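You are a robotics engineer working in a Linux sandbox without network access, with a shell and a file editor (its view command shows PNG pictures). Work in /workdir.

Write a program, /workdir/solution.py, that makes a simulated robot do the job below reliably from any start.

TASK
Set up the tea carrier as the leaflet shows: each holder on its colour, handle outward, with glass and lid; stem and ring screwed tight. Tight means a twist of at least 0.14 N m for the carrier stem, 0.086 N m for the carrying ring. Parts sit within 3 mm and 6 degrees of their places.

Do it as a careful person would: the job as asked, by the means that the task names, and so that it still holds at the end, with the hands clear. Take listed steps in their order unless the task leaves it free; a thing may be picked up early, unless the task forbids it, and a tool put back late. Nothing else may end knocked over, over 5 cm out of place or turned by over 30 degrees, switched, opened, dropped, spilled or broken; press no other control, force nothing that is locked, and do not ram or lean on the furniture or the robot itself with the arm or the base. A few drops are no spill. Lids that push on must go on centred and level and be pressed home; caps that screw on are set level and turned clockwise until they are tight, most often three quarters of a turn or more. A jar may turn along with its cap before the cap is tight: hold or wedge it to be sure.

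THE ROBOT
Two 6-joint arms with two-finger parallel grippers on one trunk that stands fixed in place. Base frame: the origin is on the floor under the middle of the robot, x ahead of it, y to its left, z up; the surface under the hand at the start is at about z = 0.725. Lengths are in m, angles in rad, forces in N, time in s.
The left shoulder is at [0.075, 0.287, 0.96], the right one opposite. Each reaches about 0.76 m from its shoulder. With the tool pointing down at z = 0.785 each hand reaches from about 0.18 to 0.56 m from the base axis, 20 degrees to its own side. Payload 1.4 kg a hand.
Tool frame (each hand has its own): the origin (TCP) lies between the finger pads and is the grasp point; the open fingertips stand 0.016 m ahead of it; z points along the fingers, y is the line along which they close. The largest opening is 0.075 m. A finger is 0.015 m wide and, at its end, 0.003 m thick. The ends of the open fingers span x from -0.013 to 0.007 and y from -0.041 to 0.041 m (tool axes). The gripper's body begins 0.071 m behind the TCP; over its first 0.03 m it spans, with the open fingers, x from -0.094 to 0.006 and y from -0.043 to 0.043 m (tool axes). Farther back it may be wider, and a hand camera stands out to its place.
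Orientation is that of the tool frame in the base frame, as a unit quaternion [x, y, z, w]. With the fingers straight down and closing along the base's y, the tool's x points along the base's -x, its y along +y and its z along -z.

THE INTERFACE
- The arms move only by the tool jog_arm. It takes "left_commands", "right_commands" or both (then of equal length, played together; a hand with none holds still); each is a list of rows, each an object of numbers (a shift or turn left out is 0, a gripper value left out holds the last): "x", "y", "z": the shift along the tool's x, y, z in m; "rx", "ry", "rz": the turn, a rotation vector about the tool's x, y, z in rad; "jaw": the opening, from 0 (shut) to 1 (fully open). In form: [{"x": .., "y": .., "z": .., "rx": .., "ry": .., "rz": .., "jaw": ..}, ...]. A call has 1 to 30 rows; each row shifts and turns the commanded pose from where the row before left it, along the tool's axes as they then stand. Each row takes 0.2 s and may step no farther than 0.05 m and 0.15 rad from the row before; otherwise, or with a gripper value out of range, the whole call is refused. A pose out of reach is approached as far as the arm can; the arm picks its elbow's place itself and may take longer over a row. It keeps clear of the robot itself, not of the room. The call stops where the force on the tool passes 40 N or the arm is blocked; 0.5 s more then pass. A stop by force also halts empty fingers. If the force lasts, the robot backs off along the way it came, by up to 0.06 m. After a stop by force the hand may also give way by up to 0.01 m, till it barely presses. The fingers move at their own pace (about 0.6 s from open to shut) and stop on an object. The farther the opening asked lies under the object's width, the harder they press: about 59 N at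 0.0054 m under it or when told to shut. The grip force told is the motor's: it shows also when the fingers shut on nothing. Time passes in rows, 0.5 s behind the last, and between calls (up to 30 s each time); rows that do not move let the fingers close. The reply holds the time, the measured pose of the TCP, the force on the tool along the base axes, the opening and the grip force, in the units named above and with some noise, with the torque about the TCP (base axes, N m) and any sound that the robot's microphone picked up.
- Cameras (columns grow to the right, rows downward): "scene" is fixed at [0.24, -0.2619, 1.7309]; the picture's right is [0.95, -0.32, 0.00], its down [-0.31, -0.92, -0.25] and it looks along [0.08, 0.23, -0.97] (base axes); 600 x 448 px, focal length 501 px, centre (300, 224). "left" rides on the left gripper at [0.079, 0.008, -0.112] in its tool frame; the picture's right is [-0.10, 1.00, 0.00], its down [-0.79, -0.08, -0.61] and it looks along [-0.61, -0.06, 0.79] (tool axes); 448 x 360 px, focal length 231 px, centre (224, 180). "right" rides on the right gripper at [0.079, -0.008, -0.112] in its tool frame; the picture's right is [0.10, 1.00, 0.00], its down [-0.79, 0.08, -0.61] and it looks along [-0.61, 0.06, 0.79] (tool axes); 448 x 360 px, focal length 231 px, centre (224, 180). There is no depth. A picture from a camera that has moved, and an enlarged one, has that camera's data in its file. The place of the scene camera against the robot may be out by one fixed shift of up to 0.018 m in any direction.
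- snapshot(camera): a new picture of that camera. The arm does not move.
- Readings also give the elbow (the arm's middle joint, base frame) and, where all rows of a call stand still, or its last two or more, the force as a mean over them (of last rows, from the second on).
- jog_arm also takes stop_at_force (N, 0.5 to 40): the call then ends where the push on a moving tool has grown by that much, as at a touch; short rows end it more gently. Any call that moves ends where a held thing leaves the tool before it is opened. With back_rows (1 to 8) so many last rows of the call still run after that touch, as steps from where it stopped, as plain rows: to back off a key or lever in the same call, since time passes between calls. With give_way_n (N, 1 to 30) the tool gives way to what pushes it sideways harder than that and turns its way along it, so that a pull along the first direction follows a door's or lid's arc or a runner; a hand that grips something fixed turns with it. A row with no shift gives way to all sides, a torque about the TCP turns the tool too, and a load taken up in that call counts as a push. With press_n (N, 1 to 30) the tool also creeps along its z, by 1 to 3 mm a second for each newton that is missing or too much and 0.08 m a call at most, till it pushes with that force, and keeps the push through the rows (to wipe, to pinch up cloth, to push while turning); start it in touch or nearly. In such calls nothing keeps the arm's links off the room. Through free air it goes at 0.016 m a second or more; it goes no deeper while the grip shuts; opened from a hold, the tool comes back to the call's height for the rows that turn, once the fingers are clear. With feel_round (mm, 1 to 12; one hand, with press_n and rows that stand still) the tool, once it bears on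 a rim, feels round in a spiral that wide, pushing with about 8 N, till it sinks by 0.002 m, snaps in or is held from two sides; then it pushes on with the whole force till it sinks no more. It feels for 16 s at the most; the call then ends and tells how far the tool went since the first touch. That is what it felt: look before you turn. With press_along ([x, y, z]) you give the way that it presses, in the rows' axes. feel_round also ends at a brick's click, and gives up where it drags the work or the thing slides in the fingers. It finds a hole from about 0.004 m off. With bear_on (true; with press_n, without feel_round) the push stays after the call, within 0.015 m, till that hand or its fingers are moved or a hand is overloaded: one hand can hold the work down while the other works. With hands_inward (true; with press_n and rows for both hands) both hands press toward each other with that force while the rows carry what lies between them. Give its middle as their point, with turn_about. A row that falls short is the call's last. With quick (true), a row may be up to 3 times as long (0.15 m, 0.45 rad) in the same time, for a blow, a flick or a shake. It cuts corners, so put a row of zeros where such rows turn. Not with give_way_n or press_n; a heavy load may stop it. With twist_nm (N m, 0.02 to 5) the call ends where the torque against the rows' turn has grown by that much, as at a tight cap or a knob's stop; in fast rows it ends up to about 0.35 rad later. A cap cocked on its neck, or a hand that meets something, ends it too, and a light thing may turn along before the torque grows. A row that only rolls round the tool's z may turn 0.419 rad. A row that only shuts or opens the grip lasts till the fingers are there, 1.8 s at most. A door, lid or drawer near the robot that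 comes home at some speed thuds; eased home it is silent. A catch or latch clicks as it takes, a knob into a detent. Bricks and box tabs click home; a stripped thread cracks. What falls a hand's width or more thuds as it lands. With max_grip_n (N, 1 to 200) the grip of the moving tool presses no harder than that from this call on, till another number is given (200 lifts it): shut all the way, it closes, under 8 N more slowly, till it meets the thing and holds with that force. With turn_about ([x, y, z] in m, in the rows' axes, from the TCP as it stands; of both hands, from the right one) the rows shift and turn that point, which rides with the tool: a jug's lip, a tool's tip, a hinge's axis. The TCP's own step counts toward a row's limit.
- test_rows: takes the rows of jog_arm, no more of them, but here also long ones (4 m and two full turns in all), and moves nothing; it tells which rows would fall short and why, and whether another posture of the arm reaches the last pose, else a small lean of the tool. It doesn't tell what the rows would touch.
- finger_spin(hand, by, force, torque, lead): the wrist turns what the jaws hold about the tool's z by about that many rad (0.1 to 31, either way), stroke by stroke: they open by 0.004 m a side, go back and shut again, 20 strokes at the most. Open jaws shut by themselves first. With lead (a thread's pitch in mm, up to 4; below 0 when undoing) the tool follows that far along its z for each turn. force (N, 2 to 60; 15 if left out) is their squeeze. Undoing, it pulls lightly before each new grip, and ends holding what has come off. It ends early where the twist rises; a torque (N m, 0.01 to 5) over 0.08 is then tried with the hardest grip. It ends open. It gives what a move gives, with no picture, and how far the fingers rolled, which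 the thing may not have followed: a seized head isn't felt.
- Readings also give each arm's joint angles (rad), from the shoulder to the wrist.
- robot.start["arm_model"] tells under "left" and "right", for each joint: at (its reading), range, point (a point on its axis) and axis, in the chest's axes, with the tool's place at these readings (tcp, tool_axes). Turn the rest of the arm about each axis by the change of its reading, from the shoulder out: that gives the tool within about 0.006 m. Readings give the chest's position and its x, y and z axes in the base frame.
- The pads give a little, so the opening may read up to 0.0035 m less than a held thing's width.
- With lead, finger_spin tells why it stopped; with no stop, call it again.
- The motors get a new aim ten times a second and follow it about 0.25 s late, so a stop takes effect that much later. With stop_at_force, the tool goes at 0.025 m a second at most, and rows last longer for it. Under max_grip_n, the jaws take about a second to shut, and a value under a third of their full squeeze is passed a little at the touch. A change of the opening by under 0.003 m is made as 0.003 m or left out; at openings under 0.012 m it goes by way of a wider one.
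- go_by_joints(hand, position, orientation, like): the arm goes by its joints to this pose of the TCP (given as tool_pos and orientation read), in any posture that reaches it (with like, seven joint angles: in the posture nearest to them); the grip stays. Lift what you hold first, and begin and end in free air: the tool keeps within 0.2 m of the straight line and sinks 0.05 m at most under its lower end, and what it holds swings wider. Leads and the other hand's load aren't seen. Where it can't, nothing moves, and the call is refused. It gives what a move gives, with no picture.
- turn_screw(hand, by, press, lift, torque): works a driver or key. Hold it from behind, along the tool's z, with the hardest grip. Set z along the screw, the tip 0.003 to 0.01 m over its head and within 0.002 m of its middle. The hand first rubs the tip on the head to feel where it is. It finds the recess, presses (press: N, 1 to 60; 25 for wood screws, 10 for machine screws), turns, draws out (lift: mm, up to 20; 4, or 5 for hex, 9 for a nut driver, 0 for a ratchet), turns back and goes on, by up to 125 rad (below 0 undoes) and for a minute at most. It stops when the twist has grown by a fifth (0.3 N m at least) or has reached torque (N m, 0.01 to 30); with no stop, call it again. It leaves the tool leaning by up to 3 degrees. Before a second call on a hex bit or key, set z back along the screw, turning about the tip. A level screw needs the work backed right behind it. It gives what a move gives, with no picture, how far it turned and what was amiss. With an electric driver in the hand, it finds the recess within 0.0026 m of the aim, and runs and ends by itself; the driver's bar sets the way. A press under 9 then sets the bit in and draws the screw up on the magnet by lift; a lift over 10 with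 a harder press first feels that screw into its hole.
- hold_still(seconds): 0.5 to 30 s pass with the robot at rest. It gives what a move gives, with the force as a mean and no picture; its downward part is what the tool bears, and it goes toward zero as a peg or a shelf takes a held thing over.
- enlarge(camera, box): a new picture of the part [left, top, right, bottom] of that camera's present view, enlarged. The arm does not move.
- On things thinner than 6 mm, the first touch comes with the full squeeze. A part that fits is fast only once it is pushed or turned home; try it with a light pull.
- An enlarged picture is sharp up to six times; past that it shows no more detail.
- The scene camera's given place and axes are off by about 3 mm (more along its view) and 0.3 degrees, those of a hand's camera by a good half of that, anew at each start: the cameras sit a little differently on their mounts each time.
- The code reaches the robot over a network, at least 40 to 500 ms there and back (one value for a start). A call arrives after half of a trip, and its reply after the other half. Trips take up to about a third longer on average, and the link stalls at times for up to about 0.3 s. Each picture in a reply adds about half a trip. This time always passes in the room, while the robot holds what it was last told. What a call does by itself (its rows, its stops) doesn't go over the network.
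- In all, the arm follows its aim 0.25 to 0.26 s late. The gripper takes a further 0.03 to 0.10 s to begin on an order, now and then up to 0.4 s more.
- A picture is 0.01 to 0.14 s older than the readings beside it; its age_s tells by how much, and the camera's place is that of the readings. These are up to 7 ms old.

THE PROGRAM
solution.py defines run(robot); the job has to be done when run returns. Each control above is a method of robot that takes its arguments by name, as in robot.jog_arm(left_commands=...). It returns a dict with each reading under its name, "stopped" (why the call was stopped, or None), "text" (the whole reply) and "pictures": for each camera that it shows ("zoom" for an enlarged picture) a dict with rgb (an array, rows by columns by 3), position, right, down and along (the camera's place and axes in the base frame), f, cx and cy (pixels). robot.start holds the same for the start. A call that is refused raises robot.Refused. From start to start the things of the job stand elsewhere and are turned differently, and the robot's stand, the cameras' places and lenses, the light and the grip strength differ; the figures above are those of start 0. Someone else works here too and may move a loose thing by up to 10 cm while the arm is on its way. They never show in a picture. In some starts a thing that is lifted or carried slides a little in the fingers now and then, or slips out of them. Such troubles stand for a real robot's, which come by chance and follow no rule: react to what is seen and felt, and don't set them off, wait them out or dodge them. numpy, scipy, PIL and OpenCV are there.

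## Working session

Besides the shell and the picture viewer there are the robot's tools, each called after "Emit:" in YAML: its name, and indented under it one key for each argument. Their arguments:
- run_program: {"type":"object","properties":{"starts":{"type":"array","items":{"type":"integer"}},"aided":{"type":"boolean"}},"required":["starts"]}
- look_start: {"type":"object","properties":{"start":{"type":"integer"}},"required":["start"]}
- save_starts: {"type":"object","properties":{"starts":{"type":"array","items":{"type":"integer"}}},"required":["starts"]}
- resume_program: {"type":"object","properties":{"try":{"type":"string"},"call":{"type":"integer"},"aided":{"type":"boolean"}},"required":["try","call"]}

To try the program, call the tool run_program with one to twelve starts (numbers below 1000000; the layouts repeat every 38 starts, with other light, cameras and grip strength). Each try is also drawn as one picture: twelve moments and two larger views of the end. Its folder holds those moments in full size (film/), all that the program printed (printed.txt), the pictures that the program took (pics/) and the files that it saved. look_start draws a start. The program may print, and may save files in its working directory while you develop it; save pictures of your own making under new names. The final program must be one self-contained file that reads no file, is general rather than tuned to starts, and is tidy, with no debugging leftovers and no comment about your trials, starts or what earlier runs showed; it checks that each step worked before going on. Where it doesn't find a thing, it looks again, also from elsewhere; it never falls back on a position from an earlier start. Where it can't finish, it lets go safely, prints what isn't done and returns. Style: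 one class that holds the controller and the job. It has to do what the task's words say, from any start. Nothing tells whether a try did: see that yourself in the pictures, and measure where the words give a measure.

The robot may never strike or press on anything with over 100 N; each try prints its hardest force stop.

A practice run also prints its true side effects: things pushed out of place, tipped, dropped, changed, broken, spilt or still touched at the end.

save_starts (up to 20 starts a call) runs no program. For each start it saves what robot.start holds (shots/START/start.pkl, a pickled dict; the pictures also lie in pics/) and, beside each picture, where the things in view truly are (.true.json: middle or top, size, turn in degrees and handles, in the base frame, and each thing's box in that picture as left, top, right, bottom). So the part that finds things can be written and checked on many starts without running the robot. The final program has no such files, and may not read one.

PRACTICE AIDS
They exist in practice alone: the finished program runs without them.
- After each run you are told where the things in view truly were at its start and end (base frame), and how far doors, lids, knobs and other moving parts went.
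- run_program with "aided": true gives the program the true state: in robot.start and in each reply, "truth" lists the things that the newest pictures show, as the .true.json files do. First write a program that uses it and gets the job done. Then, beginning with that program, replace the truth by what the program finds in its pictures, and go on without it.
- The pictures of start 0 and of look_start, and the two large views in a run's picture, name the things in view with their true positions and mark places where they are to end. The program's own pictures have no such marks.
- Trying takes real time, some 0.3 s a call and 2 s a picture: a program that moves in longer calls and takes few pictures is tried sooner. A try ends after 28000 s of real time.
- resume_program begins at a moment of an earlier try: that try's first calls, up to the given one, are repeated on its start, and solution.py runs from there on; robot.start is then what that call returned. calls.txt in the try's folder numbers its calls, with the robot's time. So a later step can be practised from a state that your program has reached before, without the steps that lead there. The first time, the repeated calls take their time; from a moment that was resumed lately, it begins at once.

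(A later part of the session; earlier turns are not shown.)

```bash
cd /workdir; sed -n 60,120p src/d_room.py; cat src/f_*.py src/g_*.py
```

```text
            if len(solid.half) == 2:
                local = np.stack([np.hypot(local[..., 0], local[..., 1]), local[..., 2]], -1)
            beyond = local - solid.half
            least[near] = np.minimum(least[near], norm(np.maximum(beyond, 0), axis=-1) + np.minimum(beyond.max(-1), 0))
    return least


# ---------------------------------------------------------------- grasps

YAWS, TILTS = np.arange(0, 360, 10) * DEGREE, np.arange(-40, 66, 5) * DEGREE
TURNED = np.add.outer(range(len(YAWS)), range(len(YAWS))) % len(YAWS)
CLOCKWISE = TURNED[-np.arange(19)]
RISE = 0.045
LEAST_SLIDE = DEGREE * np.array([0.6, 1.5, 1.5, 1.5, 1.2, 1.2])


def grip_for(kind, tips, top, width, widest, depth, press=4, proud=3, rest=np.eye(4), yaws=range(len(YAWS))):
    """The grasps of a part that has the pose rest on the table, by yaw and tilt.

    In mm: to what height the fingertips reach down from what top, the part's width there and at most above,
    how deep it sinks into its place, how far it is pressed on, and how proud of its seat it may seem to stop."""
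    bite = MM * np.c_[-3 + 7 * np.clip(TILTS / 0.8, -1, 1), 0 * TILTS, 12 + 0 * TILTS]
    poses = pointing(*np.meshgrid(YAWS, TILTS, indexing="ij")) @ shift(-bite)
    lowest = moved(poses, MM * np.array([(7, 0, 16), (-13, 0, 16)]))[..., 2].min(-1)
    poses[..., 2, 3] += tips * MM - lowest
    poses = inv(rest) @ poses
    balls = np.vstack([gripper_balls((widest + more) * MM) for more in (6, 16)])
    gaps = (distance_to(SOLIDS[kind], moved(poses, balls[:, :3])) - balls[:, 3]).min(-1)
    usable = (gaps > 2 * MM) & np.isin(range(len(YAWS)), yaws)[:, None]
    return Item(poses=poses, costs=np.where(usable, (TILTS / 0.6) ** 2, np.inf), rest=rest, width=width * MM,
                height=moved(inv(rest), (tips + 8) * MM * UP)[2], hover=(top - tips + 4) * MM,
                wide=(widest + 16) * MM, loose=(widest + 8) * MM, depth=depth * MM, press=press * MM, proud=proud * MM,
                axis=abs(rest[2, :3]).argmax())


GRIPS = {
    "holder": grip_for("holder", 15, 36, 48, 48, 8),
    "glass": grip_for("glass", 54, 78, 49, 51, 32, proud=6),
    "lid": grip_for("lid", 15.5, 27, 14, 14, 2.5, press=1.5, proud=3.5),
    "stem": grip_for("stem", 109, 125, 28, 28, 5.5),
    "bowl": grip_for("bowl", 8, 30, 56, 56, 55),
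    "cover": grip_for("cover", 10.5, 20, 20, 20, 30),
    "ring": grip_for("ring", 0.5, 24, 38, 38, 6, rest=LYING),
}
# Of the parts that screw on: the grasps for turning, how high over its seat the thread starts, and the twist to
# reach (N m). The ring is best taken by its flat faces, square or a little ahead, else across its loop.
THREADS = {
    "stem": Item(grip=GRIPS["stem"], start=4 * MM, twist=0.27),
    "ring": Item(grip=grip_for("ring", 25, 52, 38, 38, 0, yaws=(0, 9, 15, 16, 17, 18, 27, 33, 34, 35)), start=5 * MM, twist=0.22),
}
THREADS["ring"].grip.costs[[9, 27]] += 1.5
# A part that no grasp reaches is dragged with shut fingers, hooked into it or pressed on it down to this height (mm).
DRAG_HEIGHTS = {"holder": 25, "lid": 21, "bowl": 19, "cover": 14, "ring": -1}
DRAG_TOOLS = np.array([pointing(yaw, tilt) @ spin(2, roll) @ shift((0.003, 0, -0.016))
                       for yaw, tilt, roll in product(YAWS, np.arange(5, 80, 10) * DEGREE, YAWS[::3])])
DRAG_TOOLS[:, 2, 3] += 0.01 * abs(DRAG_TOOLS[:, 2, 0]) + 0.003 * abs(DRAG_TOOLS[:, 2, 1])


    # ------------------------------------------------------------ moving

    def true_joints(self, arm, tool=None):
        """The arm's true joint angles, now or for tool poses."""
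        if tool is None:
            return arm.joints + arm.terms @ self.state[arm.slot]
        return joints_for(inv(self.pose(arm.parent)) @ tool)

    def tool_at(self, arm, joints):
        return self.pose(arm.parent) @ links(joints)[..., -1, :, :]

    def limits(self, arm):
        offsets = self.state[arm.slot][:6]
        return np.maximum(JOINT_LOW + offsets, JOINT_LOW - [1, 1, 0.1, 1, 1, 1]) + 0.035, JOINT_HIGH + offsets - 0.035

    def slack(self, arm, joints):
        """How far the joints are within their limits."""
        low, high = self.limits(arm)
        return np.minimum(joints - low, high - joints).min(-1)

    def obstacles(self, *but):
        """The solids of all known things that no hand holds."""
        left_out = [id(thing) for thing in but + tuple(arm.held for arm in self.arms)]
        return [Item(pose=pose @ solid.pose, half=solid.half) for thing in self.known() if id(thing) not in left_out
                for pose in [self.pose(thing)] for solid in SOLIDS[thing.kind]]

    def clearance(self, arm, joints, opening, obstacles, load=None):
        """Least gap between the arm, with its load, and the table or the obstacles, for each row of joints."""
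        chain = self.pose(arm.parent) @ links(joints)
        balls = gripper_balls(opening)
        if load is not None:
            points = moved(self.pose(load, arm), surface_points(SOLIDS[load.kind]))
            balls = np.vstack([balls, np.c_[points, np.zeros(len(points))]])
        points = moved(chain[:, -1], balls[:, :3])
        heights = points[..., 2] - TABLE + 0.012 * (balls[:, 3] == 0)
        gaps = np.minimum(distance_to(obstacles + STAND, points), heights) - balls[:, 3]
        forearm = np.linspace(chain[:, 2, :3, 3], chain[:, 3, :3, 3], 7, axis=1)
        return np.minimum(gaps.min(1), distance_to(obstacles, forearm).min(1) - 0.045)

    def jog(self, arm, path, opening=None, still=1, **options):
        """Takes the arm through rows of true joint angles. Returns why it stopped, if it did."""
        aims = []
        for joints in path:
            read = joints - arm.terms @ self.state[arm.slot]
            aims.append(arm.parent.pose @ links(joints - self.error_terms(arm, read) @ self.state[arm.slot])[-1])
        rows = []
        for start, end in zip([arm.reading] + aims, aims):
            step = change_between(np.eye(4), inv(start) @ end)
            count = int(max(norm(step[:3]) / 0.048, norm(step[3:]) / 0.145)) + 1
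            rows += [dict(zip(("x", "y", "z", "rx", "ry", "rz"), (step / count).tolist())) for _ in range(count)]
        rows += [{"x": 0.0} for _ in range(still)]
        if opening is not None:
            rows[0]["jaw"] = float(np.clip(opening / WIDEST, 0, 1))
        for first in range(0, len(rows), 30):
            self.note(self.robot.jog_arm(**{arm.name + "_commands": rows[first:first + 30]}, **options))
            if self.reply["stopped"]:
                break
        return self.reply["stopped"]

    def move(self, arm, path, **options):
        if self.jog(arm, path, **options):
            raise RuntimeError("the %s arm was stopped: %s" % (arm.name, self.reply["stopped"]))

    def line(self, arm, goal, step=0.015):
        """Joint rows along the straight line from where the tool is to the goal."""
        start = self.pose(arm)
        change = change_between(start, goal)
        count = int(max(norm(change[:3]) / step, norm(change[3:]) / 0.1)) + 1
        return self.true_joints(arm, np.array([nudged(start, change * (k + 1) / count) for k in range(count)]))

    def through(self, arm, stations):
        """Joint rows that pass the stations, evenly and with short steps of the tool."""
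        rows = []
        for start, end in zip(stations, stations[1:]):
            tools = self.tool_at(arm, np.linspace(start, end, 5))
            length = norm(np.diff(tools[:, :3, 3], axis=0), axis=1).sum()
            rows += list(np.linspace(start, end, int(max(length / 0.025, abs(end - start).max() / 0.11)) + 2)[1:])
        return np.array(rows)

    def route(self, arm, goal):
        """A free way to the goal's joint angles: up, across and down, and bent at random where that will not do."""
        start, obstacles = self.true_joints(arm), self.obstacles()
        ends = np.array([start, goal])
        least = min(self.clearance(arm, ends, arm.opening, obstacles, arm.held).min() - 2 * MM, 0.012)

        def judged(stations):
            stations = np.clip(stations, *self.limits(arm))
            rows = self.through(arm, [start, *stations, goal])
            gaps = self.clearance(arm, np.vstack([rows, (rows[1:] + rows[:-1]) / 2]), arm.opening, obstacles, arm.held)
            cost = (np.maximum(0.025 - gaps, 0) ** 2).sum() * 1e4 + 3e3 * max(least - gaps.min(), 0) + 0.05 * len(rows)
            return Item(stations=stations, rows=rows, cost=cost, gap=gaps.min())

        tools = self.tool_at(arm, ends)
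        heights, ways = self.clearance_below(arm, tools), []
        if heights.min() > 0.1 or norm(tools[0, :2, 3] - tools[1, :2, 3]) < 0.04:
            ways.append(np.array([(start + goal) / 2]))
        for back, height in product((0, 0.06, 0.14), (0.085, 0.11, 0.14, 0.2, 0.25)):
            raised = shift(np.outer(np.maximum(height - heights, 0), UP)) @ tools
            ways.append(self.true_joints(arm, np.r_[raised, shift(-back * heading(ends[:, 0])) @ raised][[0, 2, 3, 1]]))
        best = judged(ways[0])
        for count in range(1, 500):
            if best.gap > least:
                break
            bend = self.random.normal(0, 0.15, best.stations.shape) * (self.random.random(best.stations.shape) < 0.15)
            best = min(best, judged(ways[count] if count < len(ways) else best.stations + bend), key=lambda way: way.cost)
        if count > len(ways): self.say("ROUTE", count, best.gap, least) #DEV
        if best.gap < min(least, 3 * MM):
            raise RuntimeError("no free way for the %s arm" % arm.name)
        return best.rows

    def clearance_below(self, arm, tools):
        """Height over the table of the lowest point of the gripper and its load."""
        points = gripper_balls(arm.opening)
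        lowest = (moved(tools, points[:, :3])[..., 2] - points[:, 3]).min(-1)
        if arm.held:
            load = moved(self.pose(arm.held, arm), surface_points(SOLIDS[arm.held.kind]))
            lowest = np.minimum(lowest, moved(tools, load)[..., 2].min(-1))
        return lowest - TABLE

    def travel(self, arm, goal, opening=0.0):
        """Goes to the goal's joint angles, once the other arm is out of the way. An empty hand opens that far."""
        for other in self.arms:
            if other is not arm:
                self.park(other)
        arm.parked = False
        if not arm.held and abs(arm.opening - opening) > 3 * MM:
            self.jog(arm, [], opening)
        self.move(arm, self.route(arm, goal))

    def park(self, arm):
        if not arm.parked:
            outward = np.sign(SHOULDERS[arm.name][1]) * 0.9
            rest = shift(SHOULDERS[arm.name] + 0.25 * heading(outward) + 0.06 * UP) @ pointing(outward, 0)
            self.jog(arm, self.route(arm, self.true_joints(arm, rest)), still=0)
            arm.parked = True

    def vantages(self, arm, point, distances, lowest=0.1):
        """Postures from which the camera sees the point past the fingers, with the view's slant and length."""
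        toward = bearing(point - SHOULDERS[arm.name])
        yaw, tilt, distance = np.array(list(product(toward + np.linspace(-1.8, 1.8, 13), np.arange(-0.45, 1, 0.15), distances))).T
        tools = pointing(yaw, tilt)
        sight = tools[:, :3, :3] @ SIGHT
        tools = shift(point - distance[:, None] * sight) @ tools @ shift(-arm.camera.pose[:3, 3])
        joints = self.true_joints(arm, tools)
        keep = (self.slack(arm, joints) > 0.05) & (self.clearance_below(arm, tools) > lowest)
        if keep.any():
            keep[keep] = self.clearance(arm, joints[keep], arm.opening, self.obstacles(), arm.held) > 0.025
        return Item(joints=joints[keep], tools=tools[keep], sight=sight[keep], slant=np.arccos(-sight[keep, 2]), distance=distance[keep])

    def look_at(self, arm, point, breadth):
        """A view, from where the arm is, that shows about that breadth round the point."""
        whole = Item(pose=self.pose(arm.camera), f=arm.lens.f, centre=arm.lens.centre)
        pixels = project(whole, point + breadth / 2 * np.r_[np.eye(3), -np.eye(3)])
        zoom = min((arm.lens.size / np.ptp(pixels, axis=0)).min(), 6)
        return self.picture(arm, (pixels.min(0) + pixels.max(0)) / 2, zoom)

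    # ------------------------------------------------------------ finding things

    def overview(self, arm, point):
        """A view from high above of the table round the point."""
        options = self.vantages(arm, point, (0.33, 0.38, 0.43, 0.5), lowest=0.22)
        cost = options.slant + 0.3 * abs(options.joints[:, 5]) + 3 * options.distance + 99 * (options.tools[:, 0, 3] > 0.5)
        if not len(cost) or cost.min() > 99:
            return None
        self.travel(arm, options.joints[cost.argmin()])
        whole = Item(pose=self.pose(arm.camera), f=arm.lens.f, centre=arm.lens.centre)
        return self.picture(arm, project(whole, point), 2)

    def views_round(self, point, count):
        """Yields views of a point from sides as different as can be, by the arm that is nearer."""
        arm = min(self.arms, key=lambda arm: norm(point - SHOULDERS[arm.name]))
        options, sights = self.vantages(arm, point, (0.33, 0.38, 0.44), lowest=0.2), [-UP]
        for _ in range(min(count, len(options.joints))):
            apart = norm(options.sight[:, None] - sights, axis=2).min(1)
            best = np.argmax(apart - 1.5 * np.maximum(options.slant - 0.45, 0) - options.distance)
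            sights.append(options.sight[best])
            self.travel(arm, options.joints[best])
            yield self.look_at(arm, point, 0.25)

    def on_tray(self):
        return [thing for thing in self.known() if thing is self.tray or thing.parent is self.tray]

    def find_tray(self, arm):
        """Finds the tray by its red, green and blue sockets, and corrects the arm's estimate on it."""
        spots = [(0.4, 0), (0.28, 0), (0.52, 0), (0.4, -0.2), (0.4, 0.2), (0.25, -0.2), (0.25, 0.2)]
        for x, y in ([self.pose(self.tray)[:2, 3]] if self.tray.found else []) + spots:
            view = self.overview(arm, np.array([x, y, TABLE]))
            pose = view and tray_by_colour(view)
            if pose is None:
                continue
            saved = self.state.copy(), self.covariance.copy()
            if not self.tray.found:
                self.reset(self.tray, None, pose, spreads(30, 0.2, 0.1, 10))
            self.suggest(self.tray, arm.camera, pose, spreads(4, 20, 10, 4))
            if self.follow(view, [self.tray], self.tray, np.zeros(6), 12, 0):
                self.tray.found = True
                return
            self.state, self.covariance = saved
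        raise RuntimeError("the tray was not found")

    def calibrate(self, arm):
        """Looks at the tray from postures as different as can be."""
        visited, good = [self.true_joints(arm)], 0
        while good < 7:
            if len(visited) > 14:
                raise RuntimeError("the %s camera does not show the tray" % arm.name)
            middle = self.pose(self.tray)[:3, 3]
            options = self.vantages(arm, middle, (0.3, 0.34, 0.4), lowest=0.21)
            apart = norm((options.joints[:, None] - visited) * [2, 1, 1, 1, 2, 0.6], axis=2).min(1)
            apart -= 2 * np.maximum(apart - 0.4 - 0.4 * good, 0) + 9 * (options.tools[:, 0, 3] > 0.5) + 9 * (options.slant > 0.8)
            visited.append(options.joints[apart.argmax()])
            self.travel(arm, visited[-1])
            good += self.follow(self.look_at(arm, middle, 0.25), [self.tray], self.tray, np.zeros(6), 12, 0)

    def survey(self):
        """Looks over the whole table for the leaflet and the parts."""
        views, low, high = [], np.array([0.1, -0.6]), np.array([0.86, 0.6])
        for arm in self.arms:
            for k, y in enumerate(np.sign(SHOULDERS[arm.name][1]) * np.array([0.085, 0.285, 0.485])):
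                views += [self.overview(arm, np.array([x, y, TABLE])) for x in (0.22, 0.39, 0.56, 0.73)[::(-1) ** k]]
        views = [view for view in views if view]
        foot = leaflet_foot(from_above(views, low, high, 0)[0], low, self.pose(self.tray)[:3, 3])
        if foot is not None:
            self.leaflet.pose, self.leaflet.found = foot, True
        self.recognise(views, low, high)

    def evidence(self, views, part, poses):
        """The one of several poses close together at which the views show the part best, and how well they do."""
        total, count = np.zeros(len(poses)), np.full(len(poses), 30)
        corners = moved(poses[0], surface_points(SOLIDS[part.kind]))
        for view in views:
            if sample(view.free, project(view, corners)).mean() > 0.25:
                screens, scale = self.screens(view, part, poses[0]), view.f / norm(poses[0][:3, 3] - view.pose[:3, 3])
                for k, pose in enumerate(poses):
                    edges = edges_in_view(view, part.kind, pose, screens)
                    if len(edges.points) >= 15:
                        total[k] += len(edges.points) * best_offset(view, *pixels_of(view, edges, pose), MM * scale)[1]
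                        count[k] += len(edges.points)
        best = np.argmax(total - 0.3 * count)
        return Item(pose=poses[best], merit=total[best] / count[best])

    def recognise(self, views, low, high):
        """Looks in the views for the missing parts, as they stand on the table between two corners. Returns them."""
        parts, levels = [part for kind in LOOKS for part in self.parts if part.kind == kind and not part.found], {}
        for part in parts:
            look, part.merit = LOOKS[part.kind], 0.0
            levels = {z: levels.get(z) or from_above(views, low, high, z * MM) for z in {z for _, z in look.circles}}
            radius, height, paint = look.coat
            coat = cv2.filter2D(painted(levels[height][0], paint or part.colour), -1, circle_kernel(radius)[0])
            score = sum(circle_score(levels[z][1], r) for r, z in look.circles) / len(look.circles) * np.minimum(0.2 + 1.3 * coat, 1)
            others = self.obstacles(self.block if part is self.stem else part)
            taken = distance_to(others, level_grid(low, high, 4 * MM, 5 * MM)) < 0.012
            score[cv2.resize(taken.astype(np.uint8), None, fx=4, fy=4)[:score.shape[0], :score.shape[1]] > 0] = 0
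            for cell in peaks(score, 4, 12):
                if score[cell[::-1]] > max(0.15, 0.7 * score.max()):
                    fit = self.evidence(views, part, shift(np.r_[low + MM * np.array(cell), TABLE]) @ ATTITUDES.get(part.kind, TURNS[:1]))
                    merit = (2 * fit.merit + score[cell[::-1]]) / 3
                    self.say(part.name, cell, score[cell[::-1]], merit) #DEV
                    if merit > max(part.merit, LEAST_MERIT):
                        part.found, part.merit = True, merit
                        self.reset(part, None, fit.pose, spreads(3, 0.3, 0.3, 4) + spreads(0, 2, 3, 0) * (part.kind in THREADS))
            if part.found:
                self.footings.append(part.pose[:2, 3])
                if part is self.stem:
                    self.block.pose, self.block.found = shift(np.r_[moved(part.pose, 0.035 * UP)[:2], TABLE]), True
        return parts

    def unexplained(self, view, part):
        """The view without the edges of the known things, save for the part's."""
        edges = view.edges.copy()
        for thing in self.known():
            trace = thing is not part and thing.kind in SHAPES and self.trace(view, thing)
            if trace and len(trace.points) >= 15:
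                pixels, normals = pixels_of(view, trace, self.pose(thing))
                pixels, along = pixels + best_offset(view, pixels, normals, 2)[0], 3.5 * normals[:, ::-1] * [-1, 1]
                cv2.polylines(edges, np.round(np.stack([pixels - along, pixels + along], 1)).astype(np.int32), False, (0, 0), 2)
        return Item(**{**vars(view), "edges": edges})

    def seek(self, point):
        """Looks closely round a point on the table for the parts that were there or are missing, however they lie."""
        point = np.r_[point[:2], TABLE]
        views = list(self.views_round(point + 0.02 * UP, 4))
        for part in self.parts:
            if part.found and not part.done and norm(self.pose(part)[:2, 3] - point[:2]) < 0.09:
                part.found = self.evidence(views, part, [self.pose(part)]).merit > SURE_MERIT
        for part in self.recognise(views, point[:2] - 0.15, point[:2] + 0.15):
            if part.merit < SURE_MERIT:
                bare = [self.unexplained(view, part) for view in views]
                poses = fallen_poses(bare, part.kind, point, self.obstacles(part, self.block)) + [self.pose(self.tray) @ part.seat]
                fit = max((self.evidence(bare, part, pose @ TURNS[:None if part.kind == "holder" else 1]) for pose in poses),
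                          key=lambda fit: fit.merit)
                self.say("FALLEN", part.name, brief(fit.pose), round(fit.merit, 2), round(part.merit, 2)) #DEV
                if fit.merit > max(part.merit, LEAST_MERIT) + 0.04:
                    part.found = True
                    self.reset(part, None, fit.pose, spreads(3, 3, 5, 5))
            self.say("SOUGHT", part.name, part.found, round(part.merit, 2), brief(self.pose(part))) #DEV

    def find(self, part):
        """Seeks a part where it last was, and then all over the table."""
        last = self.pose(part)[:2, 3]
        spots = sorted(product((0.25, 0.42, 0.59, 0.75), np.linspace(-0.45, 0.45, 6)), key=lambda spot: norm(spot - last))
        for spot in [last] + spots:
            self.seek(spot)
            if part.found:
                return
        raise LookupError("the %s was not found" % part.name)
```

```bash
cd /workdir; cat src/h_*.py
```

```text
    # ------------------------------------------------------------ planning grasps

    def grasp_costs(self, arm, part, tools, opening, top):
        """How awkward each tool pose is, from there up by top; inf where the arm can't reach or has no room."""
        joints = self.true_joints(arm, shift(np.outer([0, top / 2, top], UP))[:, None, None] @ tools)
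        slack = self.slack(arm, joints).min(0)
        gap = np.zeros(slack.shape)
        if (slack > 0).any():
            gaps = self.clearance(arm, joints[:, slack > 0].reshape(-1, 6), opening, self.obstacles(part))
            gap[slack > 0] = gaps.reshape(3, -1).min(0)
        stretch = -0.53 - joints[..., 2].min(0)
        strains = np.maximum([(0.015 - gap) / 0.005, (0.2 - slack) / 0.1, stretch / 0.3], 0)
        return np.where(gap > 3 * MM, (strains ** 2).sum(0) + joints[0, ..., 4] ** 2 + 0.2 * joints[0, ..., 5] ** 2, np.inf)

    def pick_costs(self, arm, part, pose):
        """How awkward each grasp of a part at this pose is. The fingers must close about level."""
        grip = GRIPS[part.kind]
        tools = pose @ grip.poses
        slope = abs(tools[..., 2, 1])
        return self.grasp_costs(arm, part, tools, grip.wide, RISE) + np.where(slope < 0.3, grip.costs + (slope / 0.12) ** 2, np.inf)

    def seat_costs(self, arm, part):
        """How awkward each grasp is at the part's seat: by its turn there, by yaw and by tilt."""
        grip = GRIPS[part.kind]
        tools = self.pose(self.tray) @ part.seat @ spin(2, YAWS)[:, None] @ grip.poses[0]
        costs = self.grasp_costs(arm, part, tools, grip.loose, max(grip.depth + 0.02, RISE))
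        if part.kind in THREADS:
            costs = costs[CLOCKWISE[:10]].mean(0)
        costs = costs[TURNED]
        if part.kind == "holder":
            costs[1:] = np.inf
        if part.kind == "ring":
            costs[:, 1:] = np.inf
        return costs

    def free_spots(self, part):
        """Places on the table, between those where things have stood, with room for the part."""
        grid = level_grid((0.25, -0.4), (0.58, 0.41), 0.035, 0).reshape(-1, 3)
        grid = grid[Delaunay(self.footings).find_simplex(grid[:, :2]) >= 0]
        room = distance_to(self.obstacles(part), grid[:, None] + np.outer([0.01, 0.04], UP)).min(1)
        return shift(grid[(room > 0.05) & (norm(grid - self.pose(part)[:3, 3], axis=1) > 0.04)])

    def moves(self, part, relayed):
        """Ways to move a part on: straight to its seat, or else to free spots from which a grasp leads there."""
        grip, moves = GRIPS[part.kind], []
        picks = [self.pick_costs(arm, part, self.pose(part)) for arm in self.arms]
        seats = [self.seat_costs(arm, part) for arm in self.arms]
        for spot in self.free_spots(part) if relayed else [None]:
            places = seats
            if relayed:
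                places = [self.grasp_costs(arm, part, spot @ grip.rest @ grip.poses, grip.wide, RISE)[TURNED] for arm in self.arms]
                onward = np.min([(place + grip.costs + seat.min(0)).min((1, 2)) for place, seat in zip(places, seats)], 0)
                places = [place + 4 + onward[:, None, None] for place in places]
            for arm, pick, place in zip(self.arms, picks, places):
                total = pick + place
                turn, yaw, tilt = np.unravel_index(total.argmin(), total.shape)
                moves.append(Item(cost=total.min(), part=part, arm=arm, grasp=grip.poses[yaw, tilt], way=None, spot=spot,
                                  turn=spin(2, YAWS[turn])))
        return moves

    def drags(self, part):
        """Ways to drag a part a little toward the tray, where it may be grasped."""
        pose, others, moves = self.pose(part), self.obstacles(part), []
        corners = moved(pose, surface_points(SOLIDS[part.kind]))
        middle = moved(pose @ inv(GRIPS[part.kind].rest), np.zeros(3))
        tools = shift(np.r_[middle[:2], TABLE + DRAG_HEIGHTS[part.kind] * MM]) @ DRAG_TOOLS
        balls = gripper_balls(0.0)[gripper_balls(0.0)[:, 2] < -5 * MM]
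        own = [Item(pose=pose @ solid.pose, half=solid.half) for solid in SOLIDS[part.kind]]
        tools = tools[(distance_to(own, moved(tools, balls[:, :3])) - balls[:, 3]).min(1) > 0][None]
        for arm in self.arms:
            start = self.grasp_costs(arm, part, tools, 0.0, RISE)[0] + (np.arccos(-tools[0, :, 2, 2]) / 0.4) ** 2
            best = tools[:, np.argsort(start)[:40]]
            for angle in np.linspace(-1.5, 1.5, 7) if start.min() < np.inf else ():
                way = 0.055 * heading(bearing(self.pose(self.tray)[:3, 3] - middle) + angle)
                if distance_to(others, corners + np.linspace(way / 5, way, 5)[:, None]).min() > 4 * MM:
                    total = np.sort(start)[:40] + self.grasp_costs(arm, part, shift(way) @ best, 0.0, RISE)[0]
                    onward = min(30, *(self.pick_costs(hand, part, shift(way) @ pose).min() for hand in self.arms))
                    moves.append(Item(cost=12 + total.min() / 3 + onward + abs(angle), part=part, arm=arm, way=way,
                                      grasp=inv(pose) @ best[0, total.argmin()]))
        return moves

    def plan(self, parts):
        """The easiest move for any of the parts."""
        moves = [move for part in parts for move in self.moves(part, False)]
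        for part in parts:
            if min(move.cost for move in moves) > 9 and part is not self.stem:
                moves += self.moves(part, True)
        for part in parts:
            if min(move.cost for move in moves) > 25 and part.kind in DRAG_HEIGHTS and part.parent is None:
                moves += self.drags(part)
        return min(moves, key=lambda move: move.cost)

    # ------------------------------------------------------------ picking and placing

    def settle(self, arm, frame, goal, near):
        """Brings the tool or its load down to a pose in free air.

        The joints stick and slip in small moves, so each correction is a hop that makes all of them slide."""
        ends = self.true_joints(arm, shift([0 * UP, 0.016 * UP]) @ goal @ self.pose(arm, frame))
        hop = ends[1] - ends[0]
        more = np.copysign(np.maximum(LEAST_SLIDE - abs(hop), 0), hop)
        shares = np.array([0.5, 1, 0.83, 0.67, 0.5, 0.33, 0.17, 0])
        for count in range(9):
            now = self.pose(frame)
            aim = nudged(now, change_between(now, goal) * (1 if count < 2 else 0.6))
            path = self.true_joints(arm, aim @ self.pose(arm, frame)) + np.outer(shares, hop) + np.outer(np.maximum(2 * shares - 1, 0), more)
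            self.move(arm, path[int(now[2, 3] - goal[2, 3] > 0.008):])
            miss = change_between(self.pose(frame), goal)
            self.say("  miss", miss * [1e3, 1e3, 1e3, 57, 57, 57]) #DEV
            if norm(miss[:2]) < near + 0.08 * MM * count and abs(miss[2]) < 2 * MM and norm(miss[3:]) < 1.2 * DEGREE:
                return
        if norm(miss[:3]) > 4 * MM:
            raise RuntimeError("the %s hand does not get to its place" % arm.name)

    def sink(self, arm, frame, goal, height=0.0):
        """Lowers the tool or its load toward that height over a pose. Returns the height that it got to."""
        self.move(arm, self.line(arm, shift(height * UP) @ goal @ self.pose(arm, frame), 4 * MM))
        self.say("  sink", height, change_between(goal, self.pose(frame)) * [1e3, 1e3, 1e3, 57, 57, 57], self.reply[arm.name + "_wrist_force"]) #DEV
        return (self.pose(frame) - goal)[2, 3]

    def rise(self, arm, height):
        self.move(arm, self.line(arm, shift(height * UP) @ self.pose(arm), 8 * MM))

    def view_of(self, arm, *things, more=()):
        """A view that shows the things, and more points, as large as can be."""
        points = np.vstack([moved(self.pose(thing), surface_points(SOLIDS[thing.kind])) for thing in things] + list(more))
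        pixels = project(Item(pose=self.pose(arm.camera), f=arm.lens.f, centre=arm.lens.centre), points)
        zoom = min((arm.lens.size / (np.ptp(pixels, axis=0) + 24)).min(), 4)
        return self.picture(arm, (pixels.min(0) + pixels.max(0)) / 2, zoom)

    def watch(self, arm, part):
        """Looks at a part that stands on its own."""
        view = self.view_of(arm, part)
        part.found = self.follow(view, [part], part, spreads(6, 0, 0, 10), 3)
        if not part.found:
            raise RuntimeError("the %s is not where it was" % part.name)
        self.fit_turn(view, part, 180)

    def watch_neighbours(self, arm):
        """Checks that the loose parts in plain view near the hand still stand where they were."""
        view = self.picture(arm)
        for part in self.parts:
            pose = self.pose(part)
            if part.found and part.parent is None and part is not self.stem and norm((pose - self.pose(arm))[:2, 3]) < 0.2:
                plain = sample(view.free, project(view, moved(pose, surface_points(SOLIDS[part.kind])))).mean() > 0.9
                if plain and len(self.trace(view, part).points) > 80 and self.evidence([view], part, [pose]).merit < 0.22:
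                    part.found = False
                    raise RuntimeError("the %s is not where it was" % part.name)

    def watch_load(self, arm, view):
        if not self.follow(view, [arm.held], arm.grip, np.r_[3 * MM, 0, 3 * MM, 0.02, 0.1, 0.05], 3, 0.2):
            raise RuntimeError("the %s does not show in the hand" % arm.held.name)
        self.fit_turn(view, arm.held, 20)

    def watch_tray(self, view):
        if not self.follow(view, self.on_tray(), self.tray, spreads(5, 0, 0, 3), 0):
            self.loosen(self.tray, spreads(40, 0, 0, 20))
            raise RuntimeError("the tray is not where it was")

    def grasp(self, arm, part, force=25):
        """Shuts the fingers on a part, which from then on rides on the hand."""
        grip, standing = GRIPS[part.kind], self.pose(part)
        self.jog(arm, [], 0.0, max_grip_n=force)
        self.say("  opening", arm.opening, self.reply[arm.name + "_grip_force"]) #DEV
        if not -4.5 * MM < arm.opening - grip.width < 3 * MM:
            part.found = False
            self.jog(arm, [], grip.wide)
            raise RuntimeError("the fingers missed the %s" % part.name)
        between = inv(self.pose(arm)) @ standing @ shift(grip.height * UP)
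        axis = between[:3, grip.axis]
        between = nudged(between, np.r_[0, -between[1, 3], 0, np.cross(axis, unit(axis * [1, 0, 1]))])
        self.reset(arm.grip, arm, between, np.r_[2 * MM, 0.2 * MM, 2 * MM, 0.012, 0.05, 0.012])
        self.covariance[arm.grip.slot, arm.grip.slot][3:, 3:] += np.outer(axis, axis) * (3 * DEGREE) ** 2
        self.reset(part, arm.grip, shift(-grip.height * UP), np.zeros(6))
        self.suggest(part, None, standing, spreads(3, 0.3, 2, 10))
        arm.held = part

    def release(self, arm, parent, opening):
        """Eases off and opens the fingers. The part from then on rides on the parent."""
        part = arm.held
        self.reset(part, parent, self.pose(part, parent), spreads(1, 1, 1.5, 2))
        self.rise(arm, 0.7 * GRIPS[part.kind].press)
        arm.held = None
        self.jog(arm, [], opening)

    def approach(self, arm, part, grasp, opening):
        """Takes the hand over a pose on a part and looks. Returns whether the part is as it was planned for."""
        planned = self.pose(part) @ grasp
        self.travel(arm, self.true_joints(arm, shift(RISE * UP) @ planned), opening)
        self.watch(arm, part)
        self.watch_neighbours(arm)
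        change = change_between(planned, self.pose(part) @ grasp)
        return norm(change[:3]) < 8 * MM and norm(change[3:]) < 7 * DEGREE

    def drag(self, arm, part, grasp, way):
        """Drags a part over the table with the shut fingers."""
        goal = self.pose(part) @ grasp
        self.settle(arm, arm, shift(0.018 * UP) @ goal, 2 * MM)
        self.sink(arm, arm, goal)
        part.found = False
        self.move(arm, self.line(arm, shift(way) @ goal, 4 * MM))
        self.rise(arm, RISE)
        self.reset(part, None, shift(way) @ self.pose(part), np.zeros(6))

    def pick(self, arm, part, grasp):
        """Takes a part from just under the hand, and checks that it has come along."""
        grip = GRIPS[part.kind]
        self.settle(arm, arm, shift(grip.hover * UP) @ self.pose(part) @ grasp, 1.2 * MM)
        self.watch(arm, part)
        self.move(arm, self.line(arm, self.pose(part) @ grasp, 4 * MM))
        self.say("  at", change_between(self.pose(part) @ grasp, self.pose(arm)) * [1e3, 1e3, 1e3, 57, 57, 57]) #DEV
        seated = norm(self.pose(part, self.tray)[:2, 3]) < 0.08
        self.grasp(arm, part)
        self.rise(arm, max(RISE, seated * (grip.depth + 0.02)))
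        self.watch_load(arm, self.view_of(arm, part))

    def bring(self, arm, part, seat):
        """Takes the held part to just over the way into its seat, a pose on the tray."""
        depth = GRIPS[part.kind].depth
        self.travel(arm, self.true_joints(arm, self.pose(self.tray) @ shift((depth + 0.02) * UP) @ seat @ self.pose(arm, part)))
        for height, near in ((7 * MM, 9 * MM), (3 * MM, 0.5 * MM)):
            around = moved(self.pose(self.tray) @ seat, 0.04 * heading(YAWS) + (depth - 0.015) * UP)
            view = self.view_of(arm, part, more=[around])
            self.watch_load(arm, view)
            self.watch_tray(view)
            self.settle(arm, part, self.pose(self.tray) @ shift((depth + height) * UP) @ seat, near)

    def insert(self, arm, part, seat):
        """Sets the held part on its seat. If it catches on the way, it is lifted and aimed anew."""
        grip = GRIPS[part.kind]
        for _ in range(4):
            self.bring(arm, part, seat)
            goal = self.pose(self.tray) @ seat
            if grip.depth < 0.012 or self.sink(arm, part, goal, grip.depth - 9 * MM) < grip.depth - 3 * MM:
                if self.sink(arm, part, goal, -grip.press) < grip.proud:
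                    if part.kind in THREADS: #DEV
                        view = self.view_of(arm, part, more=[moved(goal, 0.04 * heading(YAWS) - 0.01 * UP)]); self.watch_load(arm, view); self.watch_tray(view); self.say("SEATED", brief(inv(seat) @ self.pose(part, self.tray))) #DEV
                    return
            self.rise(arm, grip.depth + 0.02 - (self.pose(part) - goal)[2, 3])
        raise RuntimeError("the %s does not go into its place" % part.name)

    def set_down(self, arm, part, spot):
        """Sets the held part on a free spot of the table."""
        goal = spot @ GRIPS[part.kind].rest
        self.travel(arm, self.true_joints(arm, shift(0.025 * UP) @ goal @ self.pose(arm, part)))
        self.sink(arm, part, goal, 8 * MM)
        self.sink(arm, part, goal, -GRIPS[part.kind].press)
        self.release(arm, None, GRIPS[part.kind].loose)
        self.reset(part, None, shift((self.pose(part) - goal)[:3, 3] * [1, 1, 0]) @ goal, spreads(2, 0.3, 0.3, 4))
        self.rise(arm, RISE)
        self.watch(arm, part)

    # ------------------------------------------------------------ screwing

    def stroke(self, arm, part, running):
        """Turns the gripped part clockwise in steps, as far as the arm can. Returns whether it got tight.

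        The list running gathers the twists that were read so far."""
        tray, obstacles, turned, twist = self.pose(self.tray), self.obstacles(part), 0, 0
        while turned < 175:
            step = 20 if twist < 0.08 else 10
            path = self.true_joints(arm, tray @ spin(2, np.linspace(0, -step, 4)[1:] * DEGREE) @ self.pose(arm, self.tray))
            if self.slack(arm, path).min() < 0 or self.clearance(arm, path, arm.opening, obstacles).min() < 3 * MM:
                break
            if self.jog(arm, path):
                self.say("STOP", self.reply["stopped"]) #DEV
                self.jog(arm, [], 0.0)
                break
            self.say("  twist", self.reply[arm.name + "_moment"], self.reply[arm.name + "_wrist_force"], round(arm.opening * 1e3, 1), self.pose(arm, self.tray)[:3, 3] * 1e3) #DEV
            idle = np.median(running)
            running.append(self.twist(arm, 1))
            turned, twist = turned + step, running[-1] - idle
            if twist > 0.7 * THREADS[part.kind].twist and self.twist(arm, 4) - idle > THREADS[part.kind].twist:
                return True
        return False

    def twist(self, arm, count):
        """The mean of several readings of the torque that resists a clockwise turn."""
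        readings = [self.reply[arm.name + "_moment"][2]]
        while len(readings) < count:
            self.jog(arm, [])
            readings.append(self.reply[arm.name + "_moment"][2])
        if count > 1: self.say("READINGS", readings) #DEV
        return np.mean(readings)

    def reach_back(self, arm, part):
        """Swings the open hand round the part to the grasp that allows the longest stroke."""
        grip, pose = THREADS[part.kind].grip, self.pose(part)
        costs = self.grasp_costs(arm, part, pose @ grip.poses, grip.wide, RISE)
        total = np.minimum(np.maximum.accumulate(costs[CLOCKWISE]), 9).mean(0) + costs + grip.costs
        if total.min() == np.inf:
            raise RuntimeError("the %s hand has no room to turn the %s" % (arm.name, part.name))
        ends = np.array([self.pose(arm, part), grip.poses.reshape(-1, 4, 4)[total.argmin()]])
        outward = bearing(moved(inv(pose), np.array(SHOULDERS[arm.name]))) + np.pi
        yaws = outward + wrap(bearing(ends[:, :3, 1]) - np.pi / 2 - outward)
        start, end = spin(2, -yaws) @ ends
        change = np.r_[change_between(start, end), yaws[1] - yaws[0]]
        shares = np.linspace(0, 1, int(norm(change[3:]) / 0.13) + 3)[1:]
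        tools = [pose @ spin(2, yaws[0] + share * change[6]) @ nudged(start, share * change[:6]) for share in shares]
        self.move(arm, self.true_joints(arm, np.array(tools)))
        self.say("  back", np.degrees(yaws - outward), np.degrees(np.arccos(-end[2, 2])), change_between(tools[-1], self.pose(arm)) * [1e3, 1e3, 1e3, 57, 57, 57]) #DEV

    def screw(self, arm, part):
        """Screws the held part, which sits on its thread, tight. Ends with the hand open."""
        wide, running = THREADS[part.kind].grip.wide, [0.0, self.twist(arm, 1)]
        for count in range(40):
            tight = self.stroke(arm, part, running)
            yaw = bearing(self.pose(arm, self.tray)[:3, 1]) + np.pi / 2 * (arm.opening < 0.012)
            if arm.held:
                self.release(arm, self.tray, wide)
            else:
                self.jog(arm, [], wide)
            self.reset(part, self.tray, shift(self.pose(part, self.tray)[2, 3] * UP) @ spin(2, yaw), spreads(0.3, 1, 1, 8))
            self.watch_tray(self.view_of(arm, part))
            self.say("STROKE", count, part.name, round(part.support, 2), brief(self.pose(part, self.tray)), brief(self.pose(self.tray))) #DEV
            if tight:
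                return
            self.reach_back(arm, part)
            self.jog(arm, [], 0.0, max_grip_n=60)
            if arm.opening < 2 * MM:
                raise RuntimeError("the %s is off its thread" % part.name)
            self.rise(arm, -2 * MM)
        raise RuntimeError("the %s does not get tight" % part.name)
```

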